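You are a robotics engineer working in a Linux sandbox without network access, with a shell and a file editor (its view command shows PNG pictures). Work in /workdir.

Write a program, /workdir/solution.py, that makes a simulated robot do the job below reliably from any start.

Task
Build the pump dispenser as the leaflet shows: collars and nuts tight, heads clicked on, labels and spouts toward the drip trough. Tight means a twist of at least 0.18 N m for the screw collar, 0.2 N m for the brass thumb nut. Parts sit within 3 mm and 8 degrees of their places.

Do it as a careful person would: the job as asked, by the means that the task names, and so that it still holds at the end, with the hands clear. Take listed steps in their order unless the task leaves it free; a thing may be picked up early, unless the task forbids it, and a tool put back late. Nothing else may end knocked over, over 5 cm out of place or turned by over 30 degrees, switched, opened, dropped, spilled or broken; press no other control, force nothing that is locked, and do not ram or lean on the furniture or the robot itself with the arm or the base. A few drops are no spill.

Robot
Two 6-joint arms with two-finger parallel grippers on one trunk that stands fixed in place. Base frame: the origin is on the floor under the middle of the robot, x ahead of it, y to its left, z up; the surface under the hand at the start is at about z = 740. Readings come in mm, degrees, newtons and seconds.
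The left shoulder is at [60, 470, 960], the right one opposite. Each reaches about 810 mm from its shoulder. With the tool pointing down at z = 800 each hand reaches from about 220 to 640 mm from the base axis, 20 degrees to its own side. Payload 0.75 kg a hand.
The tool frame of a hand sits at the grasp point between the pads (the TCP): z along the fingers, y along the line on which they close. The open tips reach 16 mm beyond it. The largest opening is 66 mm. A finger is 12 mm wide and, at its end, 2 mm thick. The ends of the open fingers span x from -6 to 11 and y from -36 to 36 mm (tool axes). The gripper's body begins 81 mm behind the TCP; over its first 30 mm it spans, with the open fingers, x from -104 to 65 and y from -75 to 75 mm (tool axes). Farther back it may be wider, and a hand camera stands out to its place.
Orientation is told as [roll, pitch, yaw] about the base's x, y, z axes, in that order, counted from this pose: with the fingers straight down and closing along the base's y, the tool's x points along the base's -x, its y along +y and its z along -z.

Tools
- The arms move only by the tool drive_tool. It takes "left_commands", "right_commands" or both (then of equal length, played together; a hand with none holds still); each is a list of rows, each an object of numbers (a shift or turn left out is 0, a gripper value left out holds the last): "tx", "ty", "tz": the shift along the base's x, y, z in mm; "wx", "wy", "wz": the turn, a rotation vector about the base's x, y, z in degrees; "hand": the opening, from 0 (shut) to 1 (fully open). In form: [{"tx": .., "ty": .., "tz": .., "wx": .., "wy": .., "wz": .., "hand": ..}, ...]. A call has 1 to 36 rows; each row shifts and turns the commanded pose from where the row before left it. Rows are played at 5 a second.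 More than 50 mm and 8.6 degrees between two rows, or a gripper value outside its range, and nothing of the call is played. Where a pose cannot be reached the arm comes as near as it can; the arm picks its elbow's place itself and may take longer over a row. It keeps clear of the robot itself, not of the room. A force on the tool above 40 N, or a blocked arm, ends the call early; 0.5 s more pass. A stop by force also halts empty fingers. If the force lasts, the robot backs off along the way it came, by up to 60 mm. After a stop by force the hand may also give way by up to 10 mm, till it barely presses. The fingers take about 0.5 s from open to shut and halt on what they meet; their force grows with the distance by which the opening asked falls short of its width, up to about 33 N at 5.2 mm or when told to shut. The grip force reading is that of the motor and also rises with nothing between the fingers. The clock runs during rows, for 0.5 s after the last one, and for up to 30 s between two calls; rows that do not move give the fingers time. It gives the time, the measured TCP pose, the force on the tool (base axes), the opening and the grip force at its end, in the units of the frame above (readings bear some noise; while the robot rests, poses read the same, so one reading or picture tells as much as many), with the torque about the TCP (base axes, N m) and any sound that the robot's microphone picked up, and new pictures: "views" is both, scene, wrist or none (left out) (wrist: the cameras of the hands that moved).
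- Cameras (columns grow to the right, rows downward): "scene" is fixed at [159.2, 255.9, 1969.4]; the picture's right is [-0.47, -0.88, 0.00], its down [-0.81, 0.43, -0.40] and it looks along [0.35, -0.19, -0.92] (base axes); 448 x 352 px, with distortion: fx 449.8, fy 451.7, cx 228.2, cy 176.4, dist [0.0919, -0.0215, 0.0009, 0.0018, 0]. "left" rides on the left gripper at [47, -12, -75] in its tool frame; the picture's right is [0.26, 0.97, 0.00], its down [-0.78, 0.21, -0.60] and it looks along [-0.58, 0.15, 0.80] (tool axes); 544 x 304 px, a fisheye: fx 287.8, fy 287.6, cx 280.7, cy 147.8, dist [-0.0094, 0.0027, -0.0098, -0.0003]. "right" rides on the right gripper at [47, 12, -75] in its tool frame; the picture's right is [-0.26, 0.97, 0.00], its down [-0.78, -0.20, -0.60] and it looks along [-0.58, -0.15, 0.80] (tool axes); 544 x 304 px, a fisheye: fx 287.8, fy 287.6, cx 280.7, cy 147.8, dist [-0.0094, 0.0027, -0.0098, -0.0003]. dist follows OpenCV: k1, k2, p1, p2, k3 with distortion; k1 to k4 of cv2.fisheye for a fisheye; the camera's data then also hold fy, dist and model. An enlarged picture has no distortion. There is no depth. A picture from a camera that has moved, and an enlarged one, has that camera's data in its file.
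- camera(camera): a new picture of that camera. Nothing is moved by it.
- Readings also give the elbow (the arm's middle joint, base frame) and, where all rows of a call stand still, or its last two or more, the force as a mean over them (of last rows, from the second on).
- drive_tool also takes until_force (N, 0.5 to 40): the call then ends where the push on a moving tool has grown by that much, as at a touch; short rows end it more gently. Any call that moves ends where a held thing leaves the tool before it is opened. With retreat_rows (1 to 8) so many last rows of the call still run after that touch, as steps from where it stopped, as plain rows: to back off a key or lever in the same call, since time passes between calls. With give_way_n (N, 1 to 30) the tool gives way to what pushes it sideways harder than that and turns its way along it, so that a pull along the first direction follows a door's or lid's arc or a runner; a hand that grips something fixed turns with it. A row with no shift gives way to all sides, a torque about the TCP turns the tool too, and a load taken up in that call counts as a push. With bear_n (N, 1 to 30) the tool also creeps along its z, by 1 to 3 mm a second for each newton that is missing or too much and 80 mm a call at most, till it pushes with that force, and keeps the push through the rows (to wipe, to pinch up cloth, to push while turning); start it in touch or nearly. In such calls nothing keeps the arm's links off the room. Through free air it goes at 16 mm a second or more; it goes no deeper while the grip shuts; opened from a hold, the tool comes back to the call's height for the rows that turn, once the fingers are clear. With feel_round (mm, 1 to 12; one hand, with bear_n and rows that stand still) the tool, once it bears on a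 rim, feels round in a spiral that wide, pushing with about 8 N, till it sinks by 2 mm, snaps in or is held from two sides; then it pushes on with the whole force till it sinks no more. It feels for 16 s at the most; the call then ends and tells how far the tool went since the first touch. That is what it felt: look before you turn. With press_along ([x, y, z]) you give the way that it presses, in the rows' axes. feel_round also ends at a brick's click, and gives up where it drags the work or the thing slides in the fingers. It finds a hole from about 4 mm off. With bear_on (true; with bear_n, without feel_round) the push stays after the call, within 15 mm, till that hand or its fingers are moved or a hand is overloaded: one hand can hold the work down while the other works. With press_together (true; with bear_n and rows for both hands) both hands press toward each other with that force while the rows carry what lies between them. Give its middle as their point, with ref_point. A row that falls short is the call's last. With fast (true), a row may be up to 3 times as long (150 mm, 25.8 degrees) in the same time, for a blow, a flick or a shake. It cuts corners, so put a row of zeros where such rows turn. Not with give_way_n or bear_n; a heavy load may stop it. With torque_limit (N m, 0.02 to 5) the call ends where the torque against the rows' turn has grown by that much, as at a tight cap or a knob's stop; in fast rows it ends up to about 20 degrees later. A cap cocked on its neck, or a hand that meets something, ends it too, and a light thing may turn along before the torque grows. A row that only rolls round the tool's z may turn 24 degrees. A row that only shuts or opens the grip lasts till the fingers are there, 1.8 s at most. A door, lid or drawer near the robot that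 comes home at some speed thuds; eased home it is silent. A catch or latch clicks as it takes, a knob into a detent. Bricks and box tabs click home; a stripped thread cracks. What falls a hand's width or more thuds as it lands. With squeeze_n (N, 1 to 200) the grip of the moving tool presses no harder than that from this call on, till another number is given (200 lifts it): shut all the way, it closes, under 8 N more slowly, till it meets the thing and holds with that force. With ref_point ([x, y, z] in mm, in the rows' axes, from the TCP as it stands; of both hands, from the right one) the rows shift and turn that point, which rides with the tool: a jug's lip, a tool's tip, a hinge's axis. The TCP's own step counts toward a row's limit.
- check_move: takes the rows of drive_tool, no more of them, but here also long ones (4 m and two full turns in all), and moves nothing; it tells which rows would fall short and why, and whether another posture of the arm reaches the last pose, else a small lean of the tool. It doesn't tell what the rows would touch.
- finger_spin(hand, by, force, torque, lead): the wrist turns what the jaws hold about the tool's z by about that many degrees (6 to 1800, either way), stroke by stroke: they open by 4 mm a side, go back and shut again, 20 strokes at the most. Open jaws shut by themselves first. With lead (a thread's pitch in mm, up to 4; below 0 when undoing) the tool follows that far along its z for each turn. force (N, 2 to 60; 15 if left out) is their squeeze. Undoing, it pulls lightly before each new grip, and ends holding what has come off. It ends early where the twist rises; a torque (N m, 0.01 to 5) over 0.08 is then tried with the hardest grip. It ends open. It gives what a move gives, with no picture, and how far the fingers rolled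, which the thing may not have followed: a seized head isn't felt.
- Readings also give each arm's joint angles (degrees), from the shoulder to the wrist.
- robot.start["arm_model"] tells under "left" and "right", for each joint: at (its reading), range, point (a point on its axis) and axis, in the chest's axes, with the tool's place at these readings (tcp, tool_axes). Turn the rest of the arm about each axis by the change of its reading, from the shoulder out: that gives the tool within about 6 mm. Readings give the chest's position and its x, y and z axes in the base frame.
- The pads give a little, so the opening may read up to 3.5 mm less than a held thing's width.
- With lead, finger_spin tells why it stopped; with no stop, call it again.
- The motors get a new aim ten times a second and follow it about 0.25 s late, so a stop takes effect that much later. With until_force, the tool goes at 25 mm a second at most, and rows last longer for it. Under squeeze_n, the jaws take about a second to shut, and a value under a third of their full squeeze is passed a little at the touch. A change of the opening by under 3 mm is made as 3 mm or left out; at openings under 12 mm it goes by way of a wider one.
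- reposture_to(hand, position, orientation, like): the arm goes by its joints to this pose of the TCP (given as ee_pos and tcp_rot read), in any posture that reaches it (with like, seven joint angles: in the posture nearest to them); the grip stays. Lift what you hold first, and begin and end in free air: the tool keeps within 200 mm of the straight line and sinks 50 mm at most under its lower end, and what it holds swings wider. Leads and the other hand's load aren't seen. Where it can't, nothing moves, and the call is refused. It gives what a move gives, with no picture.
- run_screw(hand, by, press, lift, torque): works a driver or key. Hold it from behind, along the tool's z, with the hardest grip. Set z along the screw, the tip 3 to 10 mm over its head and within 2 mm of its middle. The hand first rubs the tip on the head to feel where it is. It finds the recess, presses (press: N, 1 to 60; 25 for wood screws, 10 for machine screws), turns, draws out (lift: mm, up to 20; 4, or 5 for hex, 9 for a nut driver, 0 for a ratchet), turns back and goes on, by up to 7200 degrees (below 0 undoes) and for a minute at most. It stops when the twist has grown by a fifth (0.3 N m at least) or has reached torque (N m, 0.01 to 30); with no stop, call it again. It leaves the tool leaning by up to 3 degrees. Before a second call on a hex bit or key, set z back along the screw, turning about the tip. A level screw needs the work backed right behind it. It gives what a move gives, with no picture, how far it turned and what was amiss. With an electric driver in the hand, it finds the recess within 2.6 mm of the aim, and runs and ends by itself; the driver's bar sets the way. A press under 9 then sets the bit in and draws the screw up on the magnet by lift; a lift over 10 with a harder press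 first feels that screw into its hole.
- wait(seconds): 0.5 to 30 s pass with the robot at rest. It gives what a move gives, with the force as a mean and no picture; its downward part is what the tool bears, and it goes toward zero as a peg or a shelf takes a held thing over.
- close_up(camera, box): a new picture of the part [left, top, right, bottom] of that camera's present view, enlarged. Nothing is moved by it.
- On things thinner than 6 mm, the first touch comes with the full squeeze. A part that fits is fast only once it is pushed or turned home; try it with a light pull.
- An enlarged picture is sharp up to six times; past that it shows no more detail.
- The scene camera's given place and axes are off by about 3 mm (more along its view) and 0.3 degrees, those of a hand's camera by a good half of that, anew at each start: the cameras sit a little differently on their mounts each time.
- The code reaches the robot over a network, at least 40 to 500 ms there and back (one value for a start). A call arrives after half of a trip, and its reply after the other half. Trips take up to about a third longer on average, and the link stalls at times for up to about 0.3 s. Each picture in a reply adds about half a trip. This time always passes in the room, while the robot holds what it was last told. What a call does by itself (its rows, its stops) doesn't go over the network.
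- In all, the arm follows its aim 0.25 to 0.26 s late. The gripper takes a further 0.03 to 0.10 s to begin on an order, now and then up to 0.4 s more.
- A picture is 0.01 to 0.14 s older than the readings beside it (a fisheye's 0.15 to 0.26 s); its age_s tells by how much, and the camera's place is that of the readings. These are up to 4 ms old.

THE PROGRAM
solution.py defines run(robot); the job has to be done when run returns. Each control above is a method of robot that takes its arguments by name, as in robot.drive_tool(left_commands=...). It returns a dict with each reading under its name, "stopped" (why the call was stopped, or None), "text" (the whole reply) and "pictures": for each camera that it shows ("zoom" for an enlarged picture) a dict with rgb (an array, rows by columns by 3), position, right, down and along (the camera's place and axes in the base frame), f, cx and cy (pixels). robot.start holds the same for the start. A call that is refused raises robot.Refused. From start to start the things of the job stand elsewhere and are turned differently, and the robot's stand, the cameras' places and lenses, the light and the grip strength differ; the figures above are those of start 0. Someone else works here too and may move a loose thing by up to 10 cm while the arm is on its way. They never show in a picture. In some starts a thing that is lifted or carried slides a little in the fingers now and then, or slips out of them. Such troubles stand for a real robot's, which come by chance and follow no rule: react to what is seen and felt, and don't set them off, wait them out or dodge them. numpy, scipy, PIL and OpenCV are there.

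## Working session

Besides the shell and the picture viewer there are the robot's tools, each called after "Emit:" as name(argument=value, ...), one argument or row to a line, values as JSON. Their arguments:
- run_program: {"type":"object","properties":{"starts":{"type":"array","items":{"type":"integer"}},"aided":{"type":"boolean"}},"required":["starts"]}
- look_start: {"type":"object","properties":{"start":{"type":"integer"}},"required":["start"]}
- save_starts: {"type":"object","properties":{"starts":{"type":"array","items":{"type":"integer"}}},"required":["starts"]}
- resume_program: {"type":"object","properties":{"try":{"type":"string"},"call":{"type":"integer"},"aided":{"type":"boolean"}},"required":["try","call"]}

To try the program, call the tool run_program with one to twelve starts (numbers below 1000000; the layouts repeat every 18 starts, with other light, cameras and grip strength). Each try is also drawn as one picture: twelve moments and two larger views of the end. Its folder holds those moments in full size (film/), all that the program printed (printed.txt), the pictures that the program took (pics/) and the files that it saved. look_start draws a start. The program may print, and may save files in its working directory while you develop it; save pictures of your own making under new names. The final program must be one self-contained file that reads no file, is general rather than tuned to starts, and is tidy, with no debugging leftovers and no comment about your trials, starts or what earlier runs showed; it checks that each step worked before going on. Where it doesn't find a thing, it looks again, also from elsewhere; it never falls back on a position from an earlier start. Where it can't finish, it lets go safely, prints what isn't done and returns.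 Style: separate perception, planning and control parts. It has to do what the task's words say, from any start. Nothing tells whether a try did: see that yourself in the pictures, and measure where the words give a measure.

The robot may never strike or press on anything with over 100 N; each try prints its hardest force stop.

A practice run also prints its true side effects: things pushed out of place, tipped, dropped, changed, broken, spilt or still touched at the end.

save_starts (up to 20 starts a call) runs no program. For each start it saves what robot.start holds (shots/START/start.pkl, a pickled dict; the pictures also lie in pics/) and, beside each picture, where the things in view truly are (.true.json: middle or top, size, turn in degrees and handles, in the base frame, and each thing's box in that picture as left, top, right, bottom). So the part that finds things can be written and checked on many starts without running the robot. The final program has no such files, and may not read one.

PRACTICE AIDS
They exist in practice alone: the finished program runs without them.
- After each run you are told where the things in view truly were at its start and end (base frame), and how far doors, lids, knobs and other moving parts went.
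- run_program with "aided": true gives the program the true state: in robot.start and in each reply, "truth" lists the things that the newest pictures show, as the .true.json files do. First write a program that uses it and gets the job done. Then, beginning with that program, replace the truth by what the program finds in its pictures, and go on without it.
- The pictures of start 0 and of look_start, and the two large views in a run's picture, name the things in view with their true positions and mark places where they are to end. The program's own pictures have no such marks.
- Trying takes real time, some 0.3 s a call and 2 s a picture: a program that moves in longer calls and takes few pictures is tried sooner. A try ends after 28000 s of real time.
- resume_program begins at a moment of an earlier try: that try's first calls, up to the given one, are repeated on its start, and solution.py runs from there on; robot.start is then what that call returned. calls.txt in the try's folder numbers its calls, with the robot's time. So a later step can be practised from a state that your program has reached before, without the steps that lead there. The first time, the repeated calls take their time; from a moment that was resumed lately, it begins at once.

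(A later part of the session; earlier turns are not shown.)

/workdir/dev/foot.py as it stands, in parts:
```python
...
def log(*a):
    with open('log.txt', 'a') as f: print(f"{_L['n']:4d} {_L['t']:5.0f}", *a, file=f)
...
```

View /workdir/view/a.png

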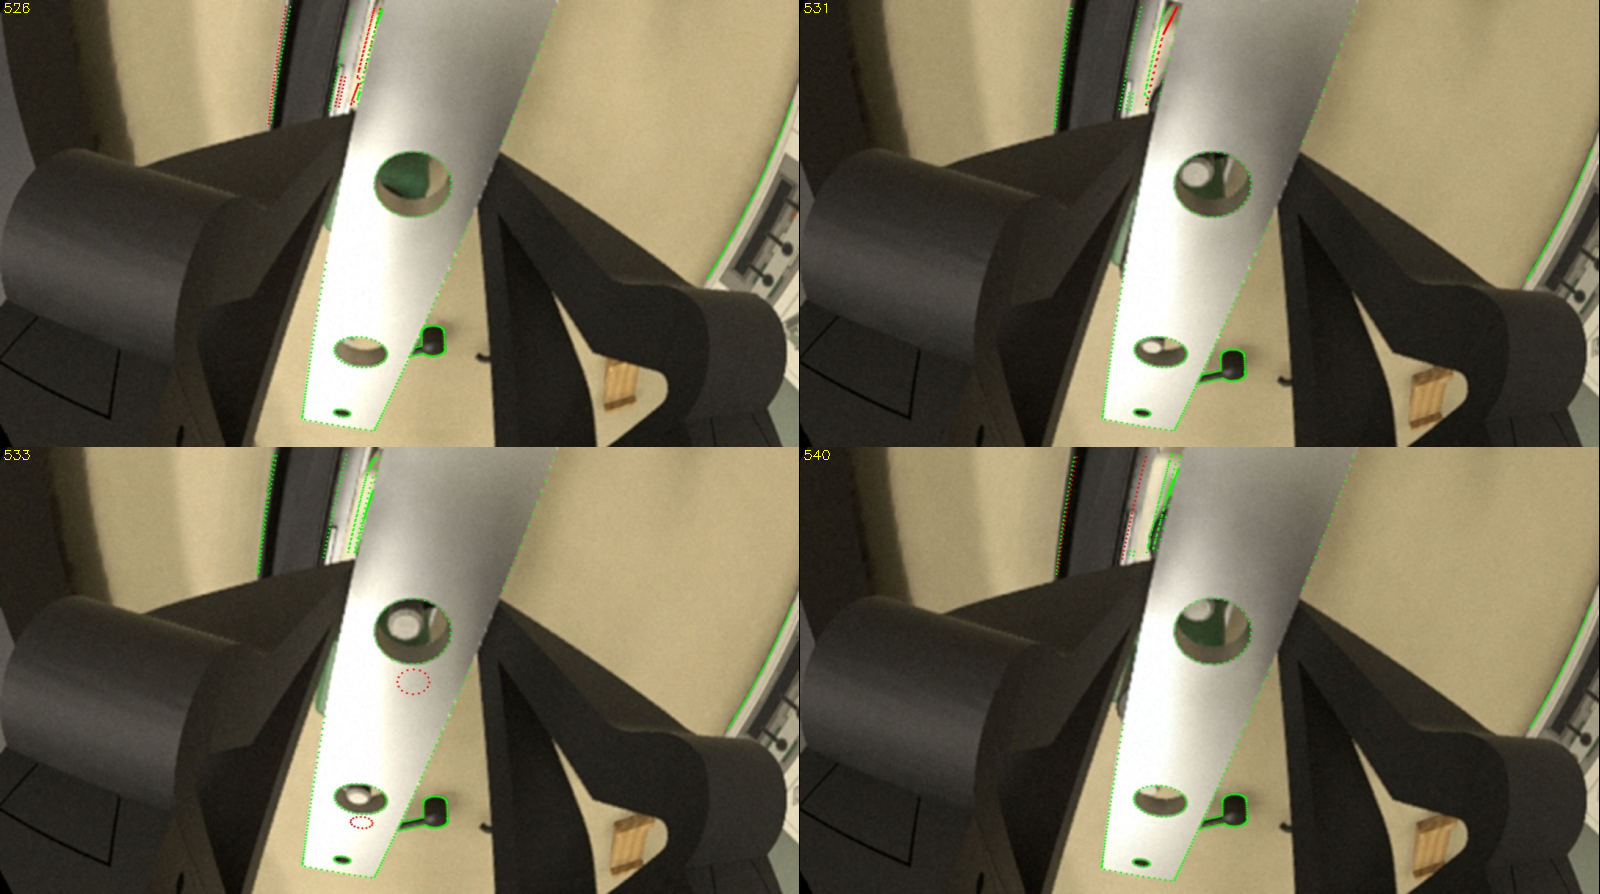

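```bash
cd /workdir && dev/lg 022_start46 483 520 140; dev/ov 022_start46 2 800 485 490 500 695
```

```text
 483   908   move l 23 err [-0.1 -2.2 -1.9 -0.3 -0.  -0. ]  
 483   908 INSERT bar ck
 484   912   move l 278 err [ 0.7  1.1 -2.7  0.2 -0.   0.1]  
 485   912   look 0.7s  bar 0.96 d0.2/0.3 stand 0.82 d1.1/0.5 | tro68 con65 lea93 hea74
 486   915   move l 9 touch err [-0.3  0.9 -0.5  0.1  0.3  0.2] [4.5, -4.4, 0.2] tw 0.03
 487   915   look 0.5s  bar 0.95 d0.0/0.1 stand 0.78 d2.0/0.2 | tro69 con80 lea97 hea78
 488   917   move l 3 err [ 0.   0.9  0.7 -0.1 -0.   0.1]  
 489   917   look 0.7s  bar 0.95 d0.1/0.0 stand 0.72 d2.5/0.3 | tro71 con50 lea96 hea78
 490   920   move l 3 err [-0.   0.9  0.2 -0.1  0.2  0.1]  
 491   920   look 0.4s  bar 0.97 d0.0/0.0 stand 0.74 d0.6/0.2 | tro82 con65 lea96 hea76
 492   923   move l 11 touch err [-1.  -0.2  1.2 -0.2 -0.2 -0.2] [1.1, 0.3, 2.3] tw -0.06
 492   923   miss [-0.9 -0.2 27.1 -0.2 -0.2 -0.1] 
 493   924   move l 0 touch err [-1.2 -0.4  1.  -0.2 -0.  -0.1] [-7.8, 5.0, -1.5] tw 0.07
 494   924   look 0.5s  bar 0.95 d0.0/0.0 stand 0.48 d0.8/0.3 | tro80 con55 lea95 hea74
 495   927   move l 2 err [-0.  -0.5 -0.1  0.   0.1  0. ]  
 496   927   look 0.4s  bar 0.96 d0.0/0.0 stand 0.77 d0.5/0.1 | tro77 con48 lea96 hea71
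 497   930   move l 4 touch err [ 0.3 -1.1  8.3 -0.4 -0.3  0.2] [1.2, -0.9, 15.2] tw -0.03
 497   930   miss [ 0.3 -1.2 22.3 -0.4 -0.2  0.2] 
 498   931   move l 3 touch err [-0.6 -0.7 -1.1 -0.2  0.   0.1] [0.5, -0.2, -5.1] tw 0.02
 499   931   look 0.8s  bar 0.95 d0.0/0.2 stand 0.67 d0.7/0.2 | tro80 con58 lea96 tub31 tub26 hea76
 500   934   move l 2 err [-0.7 -0.6  0.7 -0.2 -0.  -0.2]  
 501   934   look 0.4s  bar 0.96 d0.0/0.0 stand 0.70 d0.1/0.1 | tro81 con43 lea95
 502   937   move l 5 touch err [ 0.6 -0.5  7.9 -0.4 -0.6 -0.1] [0.0, -1.5, 13.9] tw 0.03
 502   937   miss [ 0.8 -0.6 21.9 -0.4 -0.6 -0.2] 
 503   938   move l 5 touch err [-1.   0.2  0.2 -0.1  0.2 -0.1] [-6.4, 5.9, -1.6] tw -0.13
 504   938   look 0.8s  bar 0.96 d0.0/0.0 stand 0.60 d0.4/0.2 | tro78 con69 lea95
 505   941   move l 1 err [-0.9  0.1  0.2  0.1  0.  -0.1]  
 506   941   look 0.4s  bar 0.96 d0.0/0.0 stand 0.68 d0.5/0.0 | tro80 con36 lea94
 507   944   move l 5 touch err [ 0.6 -0.8  7.6 -0.2 -0.3  0.1] [0.1, 1.0, 11.6] tw 0.02
 507   944   miss [ 0.7 -1.4 21.6 -0.2 -0.2  0. ] 
 508   945   move l 3 touch err [-0.5  0.1 -1.8  0.1  0.2  0. ] [-0.4, -0.5, -4.9] tw 0.09
 509   945   look 0.9s  bar 0.95 d0.1/0.0 stand 0.69 d0.2/0.1 | tro85 con46 lea96 tub35 tub0 hea73
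 510   949   move l 2 touch err [ 0.  -0.6  7.8 -0.4 -0.2  0.1] [1.6, -1.9, 13.0] tw -0.02
 510   949   miss [ 0.6 -0.1 21.9 -0.4 -0.2  0. ] 
 511   950   move l 4 touch err [ 0.5  0.6 -0.3 -0.1  0.1 -0. ] [0.7, 0.3, -5.8] tw -0.08
 512   950   look 0.8s  bar 0.96 d0.0/0.1 stand 0.62 d0.5/0.1 | tro83 con66 lea94 tub24
 513   954   move l 4 touch err [ 0.6  0.1  7.8 -0.3 -0.2  0.2] [2.1, -0.3, 12.8] tw 0.01
 513   954   miss [-0.4 -0.2 21.9 -0.3 -0.2  0.1] 
 514   955   move l 4 touch err [-0.6  0.1 -0.1  0.2  0.2  0.1] [-6.6, 6.7, -1.8] tw -0.02
 515   955   look 0.8s  bar 0.96 d0.1/0.1 stand 0.76 d0.4/0.0 | tro82 con31 lea94
 516   958   move l 4 touch err [ 0.2 -0.9  8.  -0.3 -0.1  0.2] [1.0, 0.0, 13.3] tw 0.05
 516   958   miss [ 1.3 -1.7 22.1 -0.3 -0.1  0.1] 
 517   960   move l 5 touch err [-0.2  0.3 -1.   0.2  0.2  0.2] [8.4, -7.1, -2.3] tw -0.11
 518   960   look 0.7s  bar 0.96 d0.0/0.1 stand 0.81 d0.6/0.1 | tro87 con82 lea96 tub23 tub36
 519   963   move l 3 touch err [ 0.6 -0.5  7.7 -0.1 -0.2  0.4] [-0.8, 0.0, 11.7] tw 0.07
 519   963   miss [ 0.2  0.7 21.7 -0.  -0.2  0.3] 
 520   965   move l 5 touch err [-0.8 -0.  -0.4  0.1  0.1  0.1] [-3.3, 3.6, -1.6] tw -0.14
```

View /workdir/view/a.png

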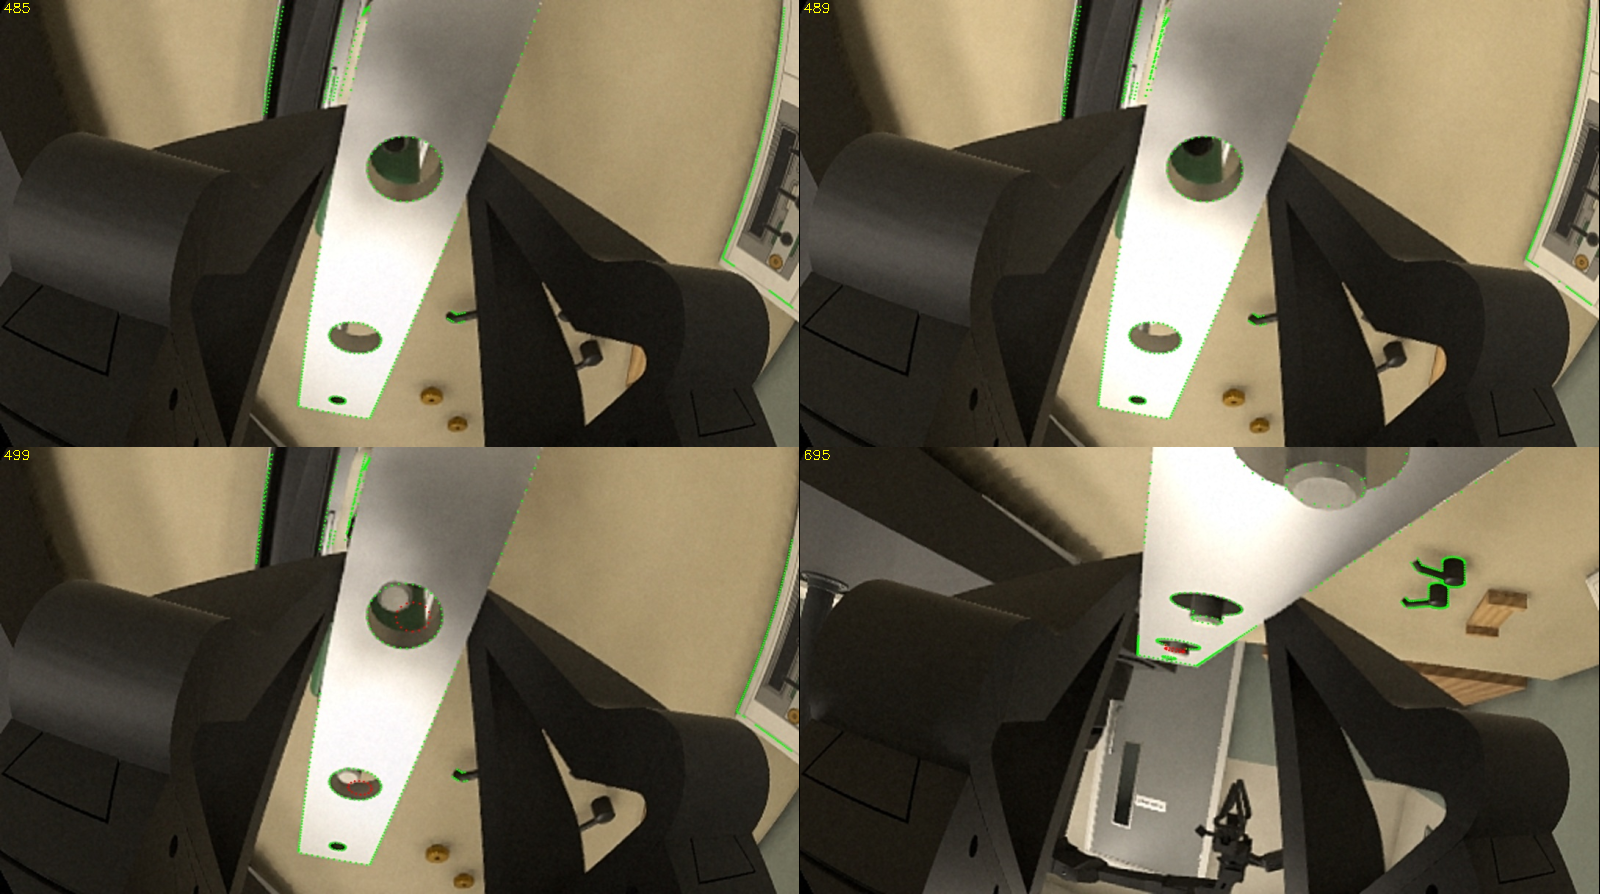

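```bash
cd /workdir && dev/lg 022_start46 1000 1022 150;  dev/lg 022_start46 1081 1095 150; dev/ov 022_start46 2 800 1002 1006 1030 1086
```

```text
1000  1846   move l 22 err [-1.3  0.9 -3.3  0.5  0.3 -0. ]  
1000  1846 INSERT head ck
1001  1850   move l 289 err [ 1.5 -0.3 -0.1 -0.2 -0.3  0. ]  
1002  1850   look 0.6s  head 0.90 d0.4/0.4 stand 0.77 d2.4/0.2 tube 0.69 d2.6/0.3 | tro82 bod71 con72 bar69 col28 col41 hea82
1003  1853   move l 30 touch err [ 1.  -0.5  0.9 -0.3 -0.3 -0.3] [1.4, 0.1, 3.0] tw -0.12
1004  1853   look 0.2s  head 0.84 d0.0/0.1 stand 0.80 d0.5/0.1 tube 0.55 d0.5/0.2 | tro86 bod71 con68 bar56 col23 col39 hea87
1005  1856   move l 4 touch err [ 3.  -1.4  9.5 -1.  -1.1  0. ] [1.7, -1.5, 13.2] tw -0.06
1005  1856   miss [ 3.4 -1.7 11.8 -1.  -1.1  0. ] 
1006  1858   move l 4 touch err [-0.4 -1.  -0.4 -0.2 -0.2 -0.2] [-5.9, 6.3, -0.6] tw 0.06
1007  1858   look 0.2s  head 0.87 d0.1/0.1 stand 0.80 d0.3/0.1 tube 0.53 d0.4/0.1 | tro88 bod70 con70 bar59 col30 col45 hea88
1008  1860   move l 1 err [-0.3 -0.8 -0.1 -0.1 -0.3 -0.2]  
1009  1860   look 0.2s  head 0.84 d0.0/0.1 stand 0.80 d0.1/0.0 tube 0.53 d0.1/0.1 | tro87 bod70 con73 bar58 col24 col50 hea89
1010  1862   move l 6 touch err [ 1.7 -1.2  6.2 -0.8 -0.9  0. ] [1.4, -1.9, 9.9] tw 0.00
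1010  1862   miss [ 2.1 -1.4  8.5 -0.7 -0.9  0.1] 
1011  1864   move l 3 touch err [-0.6  0.8 -4.9  0.1  0.2 -0. ] [-6.0, 5.0, -6.7] tw -0.04
1012  1864   look 0.2s  head 0.82 d0.0/0.1 stand 0.79 d0.3/0.1 tube 0.53 d0.3/0.1 | tro84 bod70 con68 bar61 col27 col40 hea87
1013  1866   move l 1 err [-0.7  1.1 -4.9  0.3  0.3 -0. ]  
1014  1866   look 0.2s  head 0.83 d0.0/0.1 stand 0.80 d0.0/0.0 tube 0.48 d0.1/0.1 | tro86 bod69 con66 bar60 col28 col26 hea88
1015  1868   move l 8 err [ 0.5 -0.1  2.4 -0.1 -0.1 -0. ]  
1016  1868   look 0.2s  head 0.85 d0.0/0.1 stand 0.79 d0.3/0.0 tube 0.54 d0.4/0.0 | tro86 bod71 con68 bar63 col28 col39 hea85
1017  1871   move l 6 touch err [ 2.9 -1.3  9.3 -0.8 -1.   0.1] [2.3, -1.6, 13.9] tw 0.02
1017  1871   miss [ 3.3 -2.1 11.6 -0.8 -1.   0.1] 
1018  1873   move l 4 touch err [-0.4  0.  -1.   0.1 -0.1  0.1] [-1.4, 0.2, -2.5] tw 0.08
1019  1873   look 0.2s  head 0.87 d0.1/0.1 stand 0.80 d0.3/0.1 tube 0.61 d0.2/0.1 | tro86 bod69 con72 bar63 col29 col45 hea86
1020  1875   move l 5 touch err [ 0.8 -1.1  6.5 -0.5 -0.4  0.2] [1.0, -2.3, 6.7] tw 0.10
1020  1875   miss [ 1.4 -0.6  8.9 -0.4 -0.4  0.1] 
1021  1877   move l 7 touch err [ 1.2  0.3  1.4 -0.2 -0.1 -0. ] [0.7, -0.9, -4.7] tw 0.08
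1022  1877   look 0.2s  head 0.87 d0.0/0.1 stand 0.82 d0.2/0.1 tube 0.56 d0.3/0.1 | tro85 bod70 con70 bar64 col25 col45 hea84
1081  1962   move l 27 err [ 1.8 -1.4  2.2 -0.  -0.  -0.3]  
1081  1962 INSERT head ck
1082  1966   move l 247 err [-1.1 -1.9 -1.2 -0.1 -0.2 -0.3]  
1083  1966   look 0.5s  head 0.91 d0.2/0.7 stand 0.68 d1.4/0.6 tube 0.74 d2.5/0.6 | rac79 tro34 sha79 con79 bar71 lea94 tub70 tub0 nut77 col48 col61 h
1084  1969   move l 30 touch err [-0.3 -1.   0.1 -0.2  0.3  0.2] [0.9, 0.3, 2.2] tw -0.09
1085  1969   look 0.3s  head 0.86 d0.1/0.1 stand 0.66 d0.3/0.1 tube 0.58 d0.4/0.1 | rac76 tro37 sha74 con59 bar89 lea91 tub53 tub68 nut78 nut66 col53 
1086  1971   move l 1 err [-0.  -0.9 -0.7 -0.   0.2  0.1]  
1087  1971   look 0.2s  head 0.87 d0.0/0.2 stand 0.65 d0.2/0.0 tube 0.62 d0.1/0.0 | rac75 tro33 sha78 con63 bar89 lea91 tub46 tub70 nut76 nut66 col55 
1088  1974   move l 7 touch err [ 1.6 -1.1  4.9 -0.5 -0.4 -0. ] [1.8, -1.1, 9.2] tw 0.04
1088  1974   miss [ 1.7 -1.3  7.4 -0.5 -0.5 -0. ] 
1088  1974 FINISH head ck [ 0.4 -0.3  7.4]
1089  1975   move l 2 touch err [-2.1 -0.8 -0.8 -0.4  0.7  0.3] [2.0, -0.5, 11.4] tw -0.04
1090  1977   move l 2 touch err [-1.2  1.  -1.4 -0.4  0.8  0.7] [5.9, -2.5, 17.0] tw -0.05
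1091  1978   > drive_tool  heard: snap
1091  1978   move l 4 touch err [-0.3  0.9 -4.4 -0.7  0.9  0.9] [8.0, -2.8, 19.5] tw -0.01
1092  1980   move l 1 touch err [ 0.3  0.4  0.2  0.1 -0.1 -0. ] [-2.8, 3.1, 0.0] tw -0.02
1093  1981   opening 30 30.5 0.1
1094  1983   move l 34 err [ 0.9 -0.8 -1.  -0.1  0.  -0.1]  
1095  1983   look 0.8s  head 0.91 d5.7/1.5 stand 0.69 d0.6/0.2 | rac80 tro39 sha74 con45 bar69 lea95 tub51 nut73 col48 col54 hea86
1095  1983   miss [-0.1 -0.7  2.3 -1.   0.6  1.2] 
1095  1983   miss [-0.1 -0.7  2.3 -1.   0.6  1.2] 
1095  1983 DONE head [-0.1 -0.7  2.3 -1.   0.6  1.2]
1095  1983 STEP 17 ck
1095  1983   miss [29.  58.2  2.2 -1.   0.6  1.2] 
1095  1983   miss [-130.5  -80.5 -145.6    1.4   -0.1 -138.3] 
1095  1983   miss [ 60.2 117.2   1.9  -1.7   1.6   2.1] 
1095  1983 PICK left head [253.  29. 740.] cost 2.2 tilt 0
```

View /workdir/view/a.png

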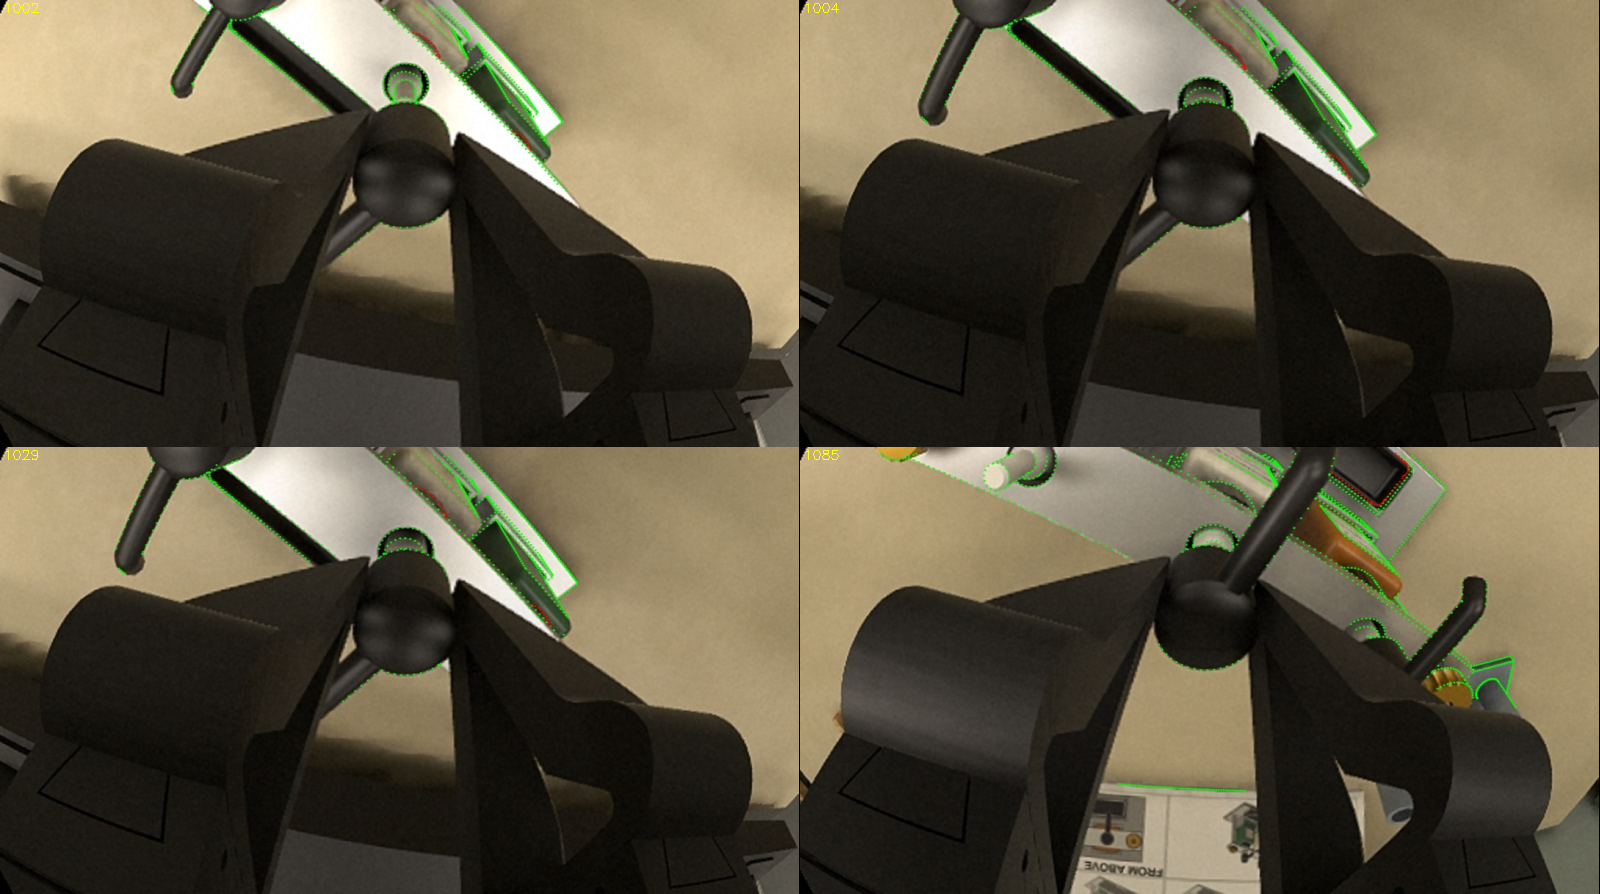

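```bash
cd /workdir && cat > dev/hs.py <<'E'
import sys,re,glob
for r in sys.argv[1:]:
  for d in sorted(glob.glob(f'/workdir/runs/{r}*')):
    print('==',d[-11:],end=''); on=False; last=''
    for l in open(d+'/log.txt'):
        if 'INSERT' in l: on=True; print('\n',l.split()[0],l.split()[3],end=': ')
        elif 'FINISH' in l or 'SETBACK' in l: on=False
        elif 'DONE' in l: print(' => ',l.split('[')[1].split()[:3],end='')
        elif on and ' miss ' in l and 'touch' in last:
            m=l.split('[')[1].split(']')[0].split(); f=last.split('[')[2].split(']')[0].split(',')[2]
            print(f'{float(m[2]):.1f}({float(f):.0f})',end=' ')
        last=l
    print()
E
python dev/hs.py 022; dev/lg 022_start46 837 911 110 | grep -v 'miss'
```

```text
== 022_start46
 84 troug: 0.4(5)  =>  ['0.4', '-1.', '1.5']
 108 shamp: 24.4(2)  =>  ['-0.5', '-0.1', '1.2']
 135 condi: 22.9(2)  =>  ['-0.3', '0.5', '0.1']
 160 body: 24.6(3)  =>  ['-0.9', '0.2', '0.2']
 185 tube: 89.8(3) 18.8(2)  =>  ['-0.7', '-0.2', '-0.1']
 206 tube: 87.9(3) 16.7(2)  =>  ['-0.3', '0.', '-0.9']
 233 tube: 84.8(1) 17.2(3)  =>  ['-0.6', '0.2', '1.6']
 311 colla: 44.6(2) 7.0(3)  =>  ['-0.3', '-0.7', '-0.4']
 362 colla: 43.4(2) 9.9(7)  =>  ['0.3', '-0.3', '0.2']
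 413 colla: 45.5(2) 10.8(7)  =>  ['0.4', '0.1', '-0.4']
 483 bar: 27.1(2) 22.3(15) 21.9(14) 21.6(12) 21.9(13) 21.9(13) 22.1(13) 21.7(12) 21.4(12) 22.0(14) 21.5(13) 22.2(12) 22.1(12) 21.4(10) 21.1(10) 
 567 bar: 32.8(10) 27.6(2) 21.6(13) 21.7(13) 21.7(12) 22.1(14) 21.9(14) 21.9(14) 22.0(12) 21.7(10) 21.9(13) 21.6(10) 21.5(12) 21.5(13) 21.6(13) 21.7(11) 
 654 bar: 29.6(5) 28.4(16) 29.6(19) 30.6(19) 30.4(18) 12.5(3)  =>  ['0.8', '0.4', '0.9']
 749 nut: 8.8(7)  =>  ['0.4', '-0.1', '0.5']
 827 nut: 5.6(3)  =>  ['1.7', '-1.5', '-0.5']
 972 head: 10.8(13) 7.9(7)  =>  ['-0.5', '-0.1', '1.4']
 1000 head: 11.8(13) 8.5(10) 11.6(14) 8.9(7) 8.1(8) 10.6(14) 11.3(14) 11.6(14) 10.5(9) 11.5(13) 11.6(14) 11.7(13) 11.9(14) 8.0(7) 
 1081 head: 7.4(9)  =>  ['-0.1', '-0.7', '2.3']
 1104 head: 12.0(13) 11.1(13) 11.3(15) 11.0(14) 12.0(14) 12.1(14) 11.8(14) 11.9(14) 7.0(7)  =>  ['0.1', '-0.4', '2.6']
== 022_start69
 113 troug: 0.4(6)  =>  ['0.', '-0.5', '1.3']
 135 shamp: 23.8(3)  =>  ['-0.6', '-0.1', '-0.1']
 160 condi: 25.4(2)  =>  ['-0.5', '0.1', '-0.1']
 189 body: 25.0(2)  =>  ['-0.9', '-0.3', '0.2']
 214 tube: 90.6(2) 19.5(3)  =>  ['0.1', '-0.4', '0.3']
 235 tube: 87.1(3) 18.6(2)  =>  ['0.7', '0.5', '-0.6']
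 260 tube: 85.6(1) 18.1(2)  =>  ['-0.4', '0.', '0.4']
 321 colla: 46.4(2) 10.2(9)  =>  ['0.5', '-0.1', '-0.']
 384 colla: 45.2(3) 7.0(2)  =>  ['0.1', '-0.4', '-0.6']
 433 colla: 44.8(2) 9.8(5)  =>  ['0.2', '-0.6', '-0.4']
 524 bar: 27.8(2) 21.4(9) 21.0(14) 17.6(14) 
 837  1520   move l 0 touch err [ 0.9  0.1  2.1 -0.2 -0.2  0.1] [-3.3, 6.0, 1.9] tw 0.05
 837  1520 FINISH nut ck [0.2 0.  5.5]
 838  1521   opening 0 25.1 11.1
 839  1526   move l 3 touch err [ 0.7 -0.6  0.6 -0.3 -0.3  0.3] [5.8, -7.9, 0.0] tw 0.11
 840  1527   move l 0 touch err [ 0. -0.  0.  0.  0.  0.] [0.8, -1.9, -0.5] tw -0.04
 841  1529   opening 32.5 32.1 0.1
 842  1534   move l 2 err [ 0.3 -1.8 -0.7  0.   0.1 -0.2]  
 843  1534   look 0.7s  nut 0.59 d1.8/0.4 stand 0.74 d1.5/0.5 | rac81 tro3 bod73 bar90
 844  1536   move l 3 err [-0.   0.2 -0.3  0.1 -0.1  0.1]  
 845  1538   opening 0 24.6 9.4
 846  1543   move l 1 touch err [ 0.6 -0.3 -0.   0.4  0.   0.3] [-0.6, 1.7, 1.9] tw 0.13
 847  1544   move l 0 touch err [-0.1 -0.  -0.   0.   0.  -0. ] [-2.2, 2.9, -0.6] tw 0.05
 848  1545   opening 32.5 32.1 0.1
 849  1550   move l 2 err [-0.3  1.3 -0.   0.1  0.2 -0.2]  
 850  1550   look 0.7s  nut 0.59 d1.5/0.6 stand 0.76 d1.2/0.5 | rac82 tro51 bod74 bar81
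 851  1553   opening 0 23.7 9.8
 852  1558   move l 6 touch err [-4.9  0.9  0.6  0.8  0.2  0.2] [-2.8, 4.5, 4.9] tw 0.16
 853  1559   move l 0 touch err [-0.1 -0.   0.   0.   0.  -0. ] [0.4, -1.6, 1.2] tw 0.05
 854  1560   opening 32.5 32.8 0.0
 855  1565   move l 7 err [ 1.6 -1.6  1.5 -0.2 -0.1  0.2]  
 856  1565   look 0.4s  nut 0.61 d4.6/1.1 stand 0.76 d2.5/1.2 | rac78 bod75 bar81
 857  1567   move l 7 err [-0.2 -0.1 -0.9  0.  -0.1  0.1]  
 858  1569   opening 0 23.8 8.0
 859  1574   move l 3 touch err [-1.2  0.  -0.8  0.6  0.2  0.3] [-0.9, 0.1, 4.0] tw 0.10
 860  1575   move l 0 touch err [-0.   0.1 -0.1  0.   0.   0. ] [4.1, -6.6, 1.6] tw -0.00
 861  1576   opening 32.5 32.8 0.1
 862  1581   move l 2 err [-1.   1.3  0.3  0.2  0.2  0.1]  
 863  1581   look 0.5s  nut 0.59 d3.3/0.8 stand 0.71 d1.8/0.7 | rac85 tro1 bod75 bar73
 864  1584   move l 2 err [ 0.5 -0.8 -0.1  0.1 -0.1  0. ]  
 865  1586   opening 0 23.8 8.2
 866  1590   move l 2 touch err [ 0.5 -0.4  0.2 -0.2 -0.2  0. ] [7.9, -11.3, -1.0] tw 0.14
 867  1592   move l 0 touch err [ 0.1  0.  -0.1  0.  -0.  -0. ] [0.0, 0.0, -0.5] tw -0.04
 868  1593   opening 32.5 32.6 0.0
 869  1598   move l 2 err [ 2.4 -1.9  0.8 -0.3 -0.2 -0.2]  
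 870  1598   look 0.6s  nut 0.58 d2.2/0.5 stand 0.74 d1.4/0.5 | rac79 bod59 bar85
 871  1600   move l 6 err [-0.9  0.5  0.2 -0.1 -0.1  0. ]  
 872  1602   opening 0 23.9 8.5
 873  1607   move l 5 touch err [-4.   0.4 -1.   0.8  0.5  0.3] [-6.9, 7.7, 1.0] tw 0.17
 874  1608   move l 0 touch err [-0.   0.1  0.   0.   0.   0. ] [1.1, -2.3, -0.2] tw -0.01
 875  1609   opening 32.5 32.6 0.1
 876  1614   move l 9 err [ 0.5 -1.8  5.4 -0.5 -0.2  0.1]  
 877  1614   look 0.5s  nut 0.64 d4.9/1.0 stand 0.77 d2.7/1.0 | rac86 tro4 bod79 bar77
 878  1617   move l 12 err [-1.7  1.7 -3.   0.3  0.2  0.1]  
 879  1618   opening 0 25.1 8.9
 880  1622   move l 6 touch err [-2.7 -1.6 -2.7  0.7  0.3  0.4] [-4.6, 5.9, 0.5] tw 0.18
 881  1624   move l 0 touch err [-0.1 -0.1  0.1  0.2 -0.1 -0.2] [-3.1, 4.6, -0.6] tw 0.01
 882  1625   opening 32.5 32.6 0.0
 883  1628   move l 3 err [-0.6  1.5 -1.8  0.2  0.  -0. ]  
 884  1628   look 0.5s  nut 0.59 d5.6/1.1 stand 0.76 d3.2/1.0 | rac81 bod80 bar74
 885  1631   move l 4 err [ 0.1  0.9 -2.   0.3  0.1  0.2]  
 886  1632   opening 0 24.8 32.6
 887  1634   move l 1 touch err [-0.1  1.6 -1.7  0.4  0.1  0.6] [-5.4, 6.6, -6.5] tw 0.13
 888  1636   move l 0 touch err [ 0.1  1.6 -1.7  0.3  0.1  0.6] [-0.8, 1.6, -3.8] tw 0.12
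 889  1638   move l 0 touch err [-0.4  1.6 -1.7  0.4  0.2  0.8] [-1.3, 2.5, -3.2] tw 0.14
 890  1640   move l 1 touch err [-1.1  1.7 -1.7  0.4  0.4  0.2] [-3.3, 4.6, -4.0] tw 0.10
 891  1642   move l 1 touch err [-1.4  1.2 -1.9  0.5  0.5  0.4] [-5.6, 7.6, -4.9] tw 0.11
 892  1644   move l 1 touch err [-2.3  1.  -1.8  0.5  0.6  0.4] [0.0, -1.0, -2.6] tw 0.12
 893  1646   move l 2 touch err [-4.   1.3 -1.9  0.6  1.   0.4] [-4.5, 3.6, -1.5] tw 0.16
 894  1648   move l 1 touch err [-5.2  1.1 -2.   0.7  1.1  0.3] [-2.6, 1.5, -2.4] tw 0.12
 895  1650   move l 1 touch err [-6.7  0.9 -1.9  0.9  1.2  0.4] [-5.7, 4.5, 0.1] tw 0.15
 896  1652   move l 1 touch err [-6.4 -0.1 -1.8  0.7  0.9  0.1] [-6.1, 5.9, -2.8] tw 0.11
 897  1654   move l 1 touch err [-6.2 -1.  -1.5  0.6  0.8 -0.1] [-4.7, 3.8, -2.9] tw 0.10
 898  1656   move l 1 touch err [-6.8 -1.4 -1.5  0.7  0.7 -0.1] [-1.3, -1.6, -2.3] tw 0.18
 899  1658   move l 2 touch err [-8.5 -1.  -1.6  0.9  1.   0.4] [-3.8, -1.1, -0.6] tw 0.35
 900  1660   move l 0 touch err [-8.8 -1.3 -1.6  0.9  0.9  0.6] [-1.0, -3.6, 0.7] tw 0.31
 901  1661   move l 0 touch err [-9.1 -1.5 -1.5  0.9  0.9  0.2] [-4.5, 1.3, 0.3] tw 0.30
 902  1663   move l 0 touch err [-9.3 -1.2 -1.3  1.1  0.9 -0.1] [-6.4, 3.9, 0.1] tw 0.28
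 903  1665   move l 0 touch err [-9.5 -1.4 -1.2  1.1  0.9  0. ] [-3.8, -0.4, 0.6] tw 0.17
 904  1667   move l 1 touch err [-9.8 -0.8 -1.1  1.1  1.1  0.3] [-6.5, 2.8, -0.2] tw 0.50
 905  1668   move l 1 touch err [-0.5 -0.2 -0.1  0.3 -0.3 -0.1] [-2.5, 2.4, -0.8] tw -0.15
 906  1669   opening 32.5 33.0 0.0
 907  1671   move l 25 err [ 0.1  1.9 -0.9  0.8  0.1  0.2]  
 908  1671   look 0.6s  nut 0.30 d0.5/0.2 stand 0.45 d0.7/0.2 | bar29 hea93 hea90
 909  1675   move l 123 err [ 0.4 -0.6  3.5 -0.2  0.   0. ]  
 910  1677   move l 4 err [-0.4 -0.2  0.1 -0.1  0.1 -0. ]  
 911  1677   look 1.4s  nut 0.77 d12.4/2.4 stand 0.69 d8.1/2.3 | rac79 tro83 sha88 bod64 con58 bar86 lea86 tub
 911  1677 DONE nut [ 1.7 -1.5 -0.5 -0.5  0.8 -0. ]
 911  1677 STEP 15 ck
 911  1677 PICK right head [ 591. -173.  740.] cost 1.1 tilt 12
```

```bash
cd /workdir && dev/lg 022_start46 757 818 100 | grep -v 'miss\|opening 32\|move l 0 touch'; dev/ov 022_start46 2 800 850 884 908 911
```

```text
 757  1353 FINISH nut ck [ 0.2 -0.1  8.5]
 760  1358   move l 6 err [ 0.2  0.4  0.6 -0.2 -0.1 -0.2]  
 761  1358   look 0.9s  nut 0.65 d1.5/0.1 stand 0.76 d0.5/0.2 | rac80 sha78 bod83 con40 bar97 tub69 
 762  1360   opening 0 23.7 8.2
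 763  1365   move l 2 touch err [ 0.7 -0.3  1.   0.2  0.1  0. ] [-1.9, 2.3, 7.0] tw 0.13
 766  1373   move l 2 err [-1.3 -0.5  0.1 -0.2  0.1 -0.5]  
 767  1373   look 0.9s  nut 0.61 d1.6/0.1 stand 0.82 d1.2/0.1 | rac80 sha77 bod85 con41 bar97 tub67 
 768  1375   move l 2 err [ 0.6  0.3  0.4 -0.  -0.2  0. ]  
 769  1377   opening 0 23.8 8.2
 770  1382   move l 1 touch err [ 1.7 -0.3  0.9 -0.  -0.5  0.7] [6.6, -3.6, 0.1] tw 0.10
 773  1389   move l 4 err [ 0.6 -1.  -2.9  0.1  0.3  0. ]  
 774  1389   look 0.9s  nut 0.60 d1.3/0.1 stand 0.80 d1.3/0.1 | rac79 sha78 bod77 con44 bar96 tub71 
 775  1392   move l 5 err [ 0.9 -0.5  1.9  0.  -0.4 -0.1]  
 776  1394   opening 0 23.9 8.3
 777  1399   move l 2 touch err [ 1.  -0.3  1.1  0.1 -0.1  0.4] [-2.1, -1.1, 5.0] tw 0.14
 780  1406   move l 4 err [-0.3  0.7 -2.7  0.1  0.1 -0. ]  
 781  1406   look 0.9s  nut 0.57 d1.0/0.1 stand 0.78 d0.9/0.1 | rac79 sha79 bod80 con43 bar96 tub71 
 782  1409   opening 0 23.7 8.1
 783  1414   move l 2 touch err [-1.6  0.9 -0.5  0.4  0.6  0.4] [3.9, -3.2, -4.6] tw 0.05
 786  1421   move l 4 err [ 0.4  0.2  3.1 -0.1 -0.3  0.4]  
 787  1421   look 0.9s  nut 0.63 d2.7/0.5 stand 0.79 d1.7/0.4 | rac81 sha83 bod77 con41 bar97 tub75 
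 788  1424   move l 3 err [ 0.4  0.7  1.5 -0.1 -0.3  0.2]  
 789  1426   opening 0 24.1 8.8
 790  1430   move l 3 touch err [ 0.4 -0.3 -0.4  0.5  0.4 -0.1] [-1.1, 2.0, 4.6] tw 0.13
 793  1438   move l 1 err [ 0.5  0.5  0.3 -0.1  0.1 -0.3]  
 794  1438   look 0.9s  nut 0.65 d1.1/0.0 stand 0.77 d1.2/0.1 | rac80 sha79 bod84 con42 bar96 tub72 
 795  1441   opening 0 23.9 8.4
 796  1446   move l 1 touch err [ 1.  -0.6  0.6  0.3 -0.3  0.3] [4.5, -2.0, 3.9] tw 0.16
 799  1453   move l 2 err [-0.2  1.5 -0.2  0.1  0.3  0.4]  
 800  1453   look 0.9s  nut 0.58 d1.0/0.1 stand 0.81 d1.2/0.1 | rac78 sha80 bod80 con42 bar97 tub73 
 801  1456   opening 0 23.9 8.2
 805  1466   move l 2 err [ 0.7 -0.6 -0.  -0.1 -0.2  0.1]  
 806  1466   look 0.8s  nut 0.62 d0.6/0.0 stand 0.76 d0.5/0.1 | rac79 sha81 bod79 con45 bar96 tub73 
 807  1469   move l 1 err [-0.4 -0.5 -0.4  0.1  0.1  0.1]  
 808  1470   opening 0 24.6 32.8
 817  1486   move l 25 err [ 0.  -1.6  0.4 -0.2  0.3 -0. ]  
 818  1486   look 0.7s  nut 0.65 d0.8/1.3 stand 0.64 d1.4/0.7 | rac80 tro48 bar81 lea92
 818  1486 DONE nut [ 0.4 -0.1  0.5 -0.9 -0.7  0. ]
 818  1486 STEP 14 ck
 818  1486 PICK left nut [257.  48. 740.] cost 3.1 tilt 0
```

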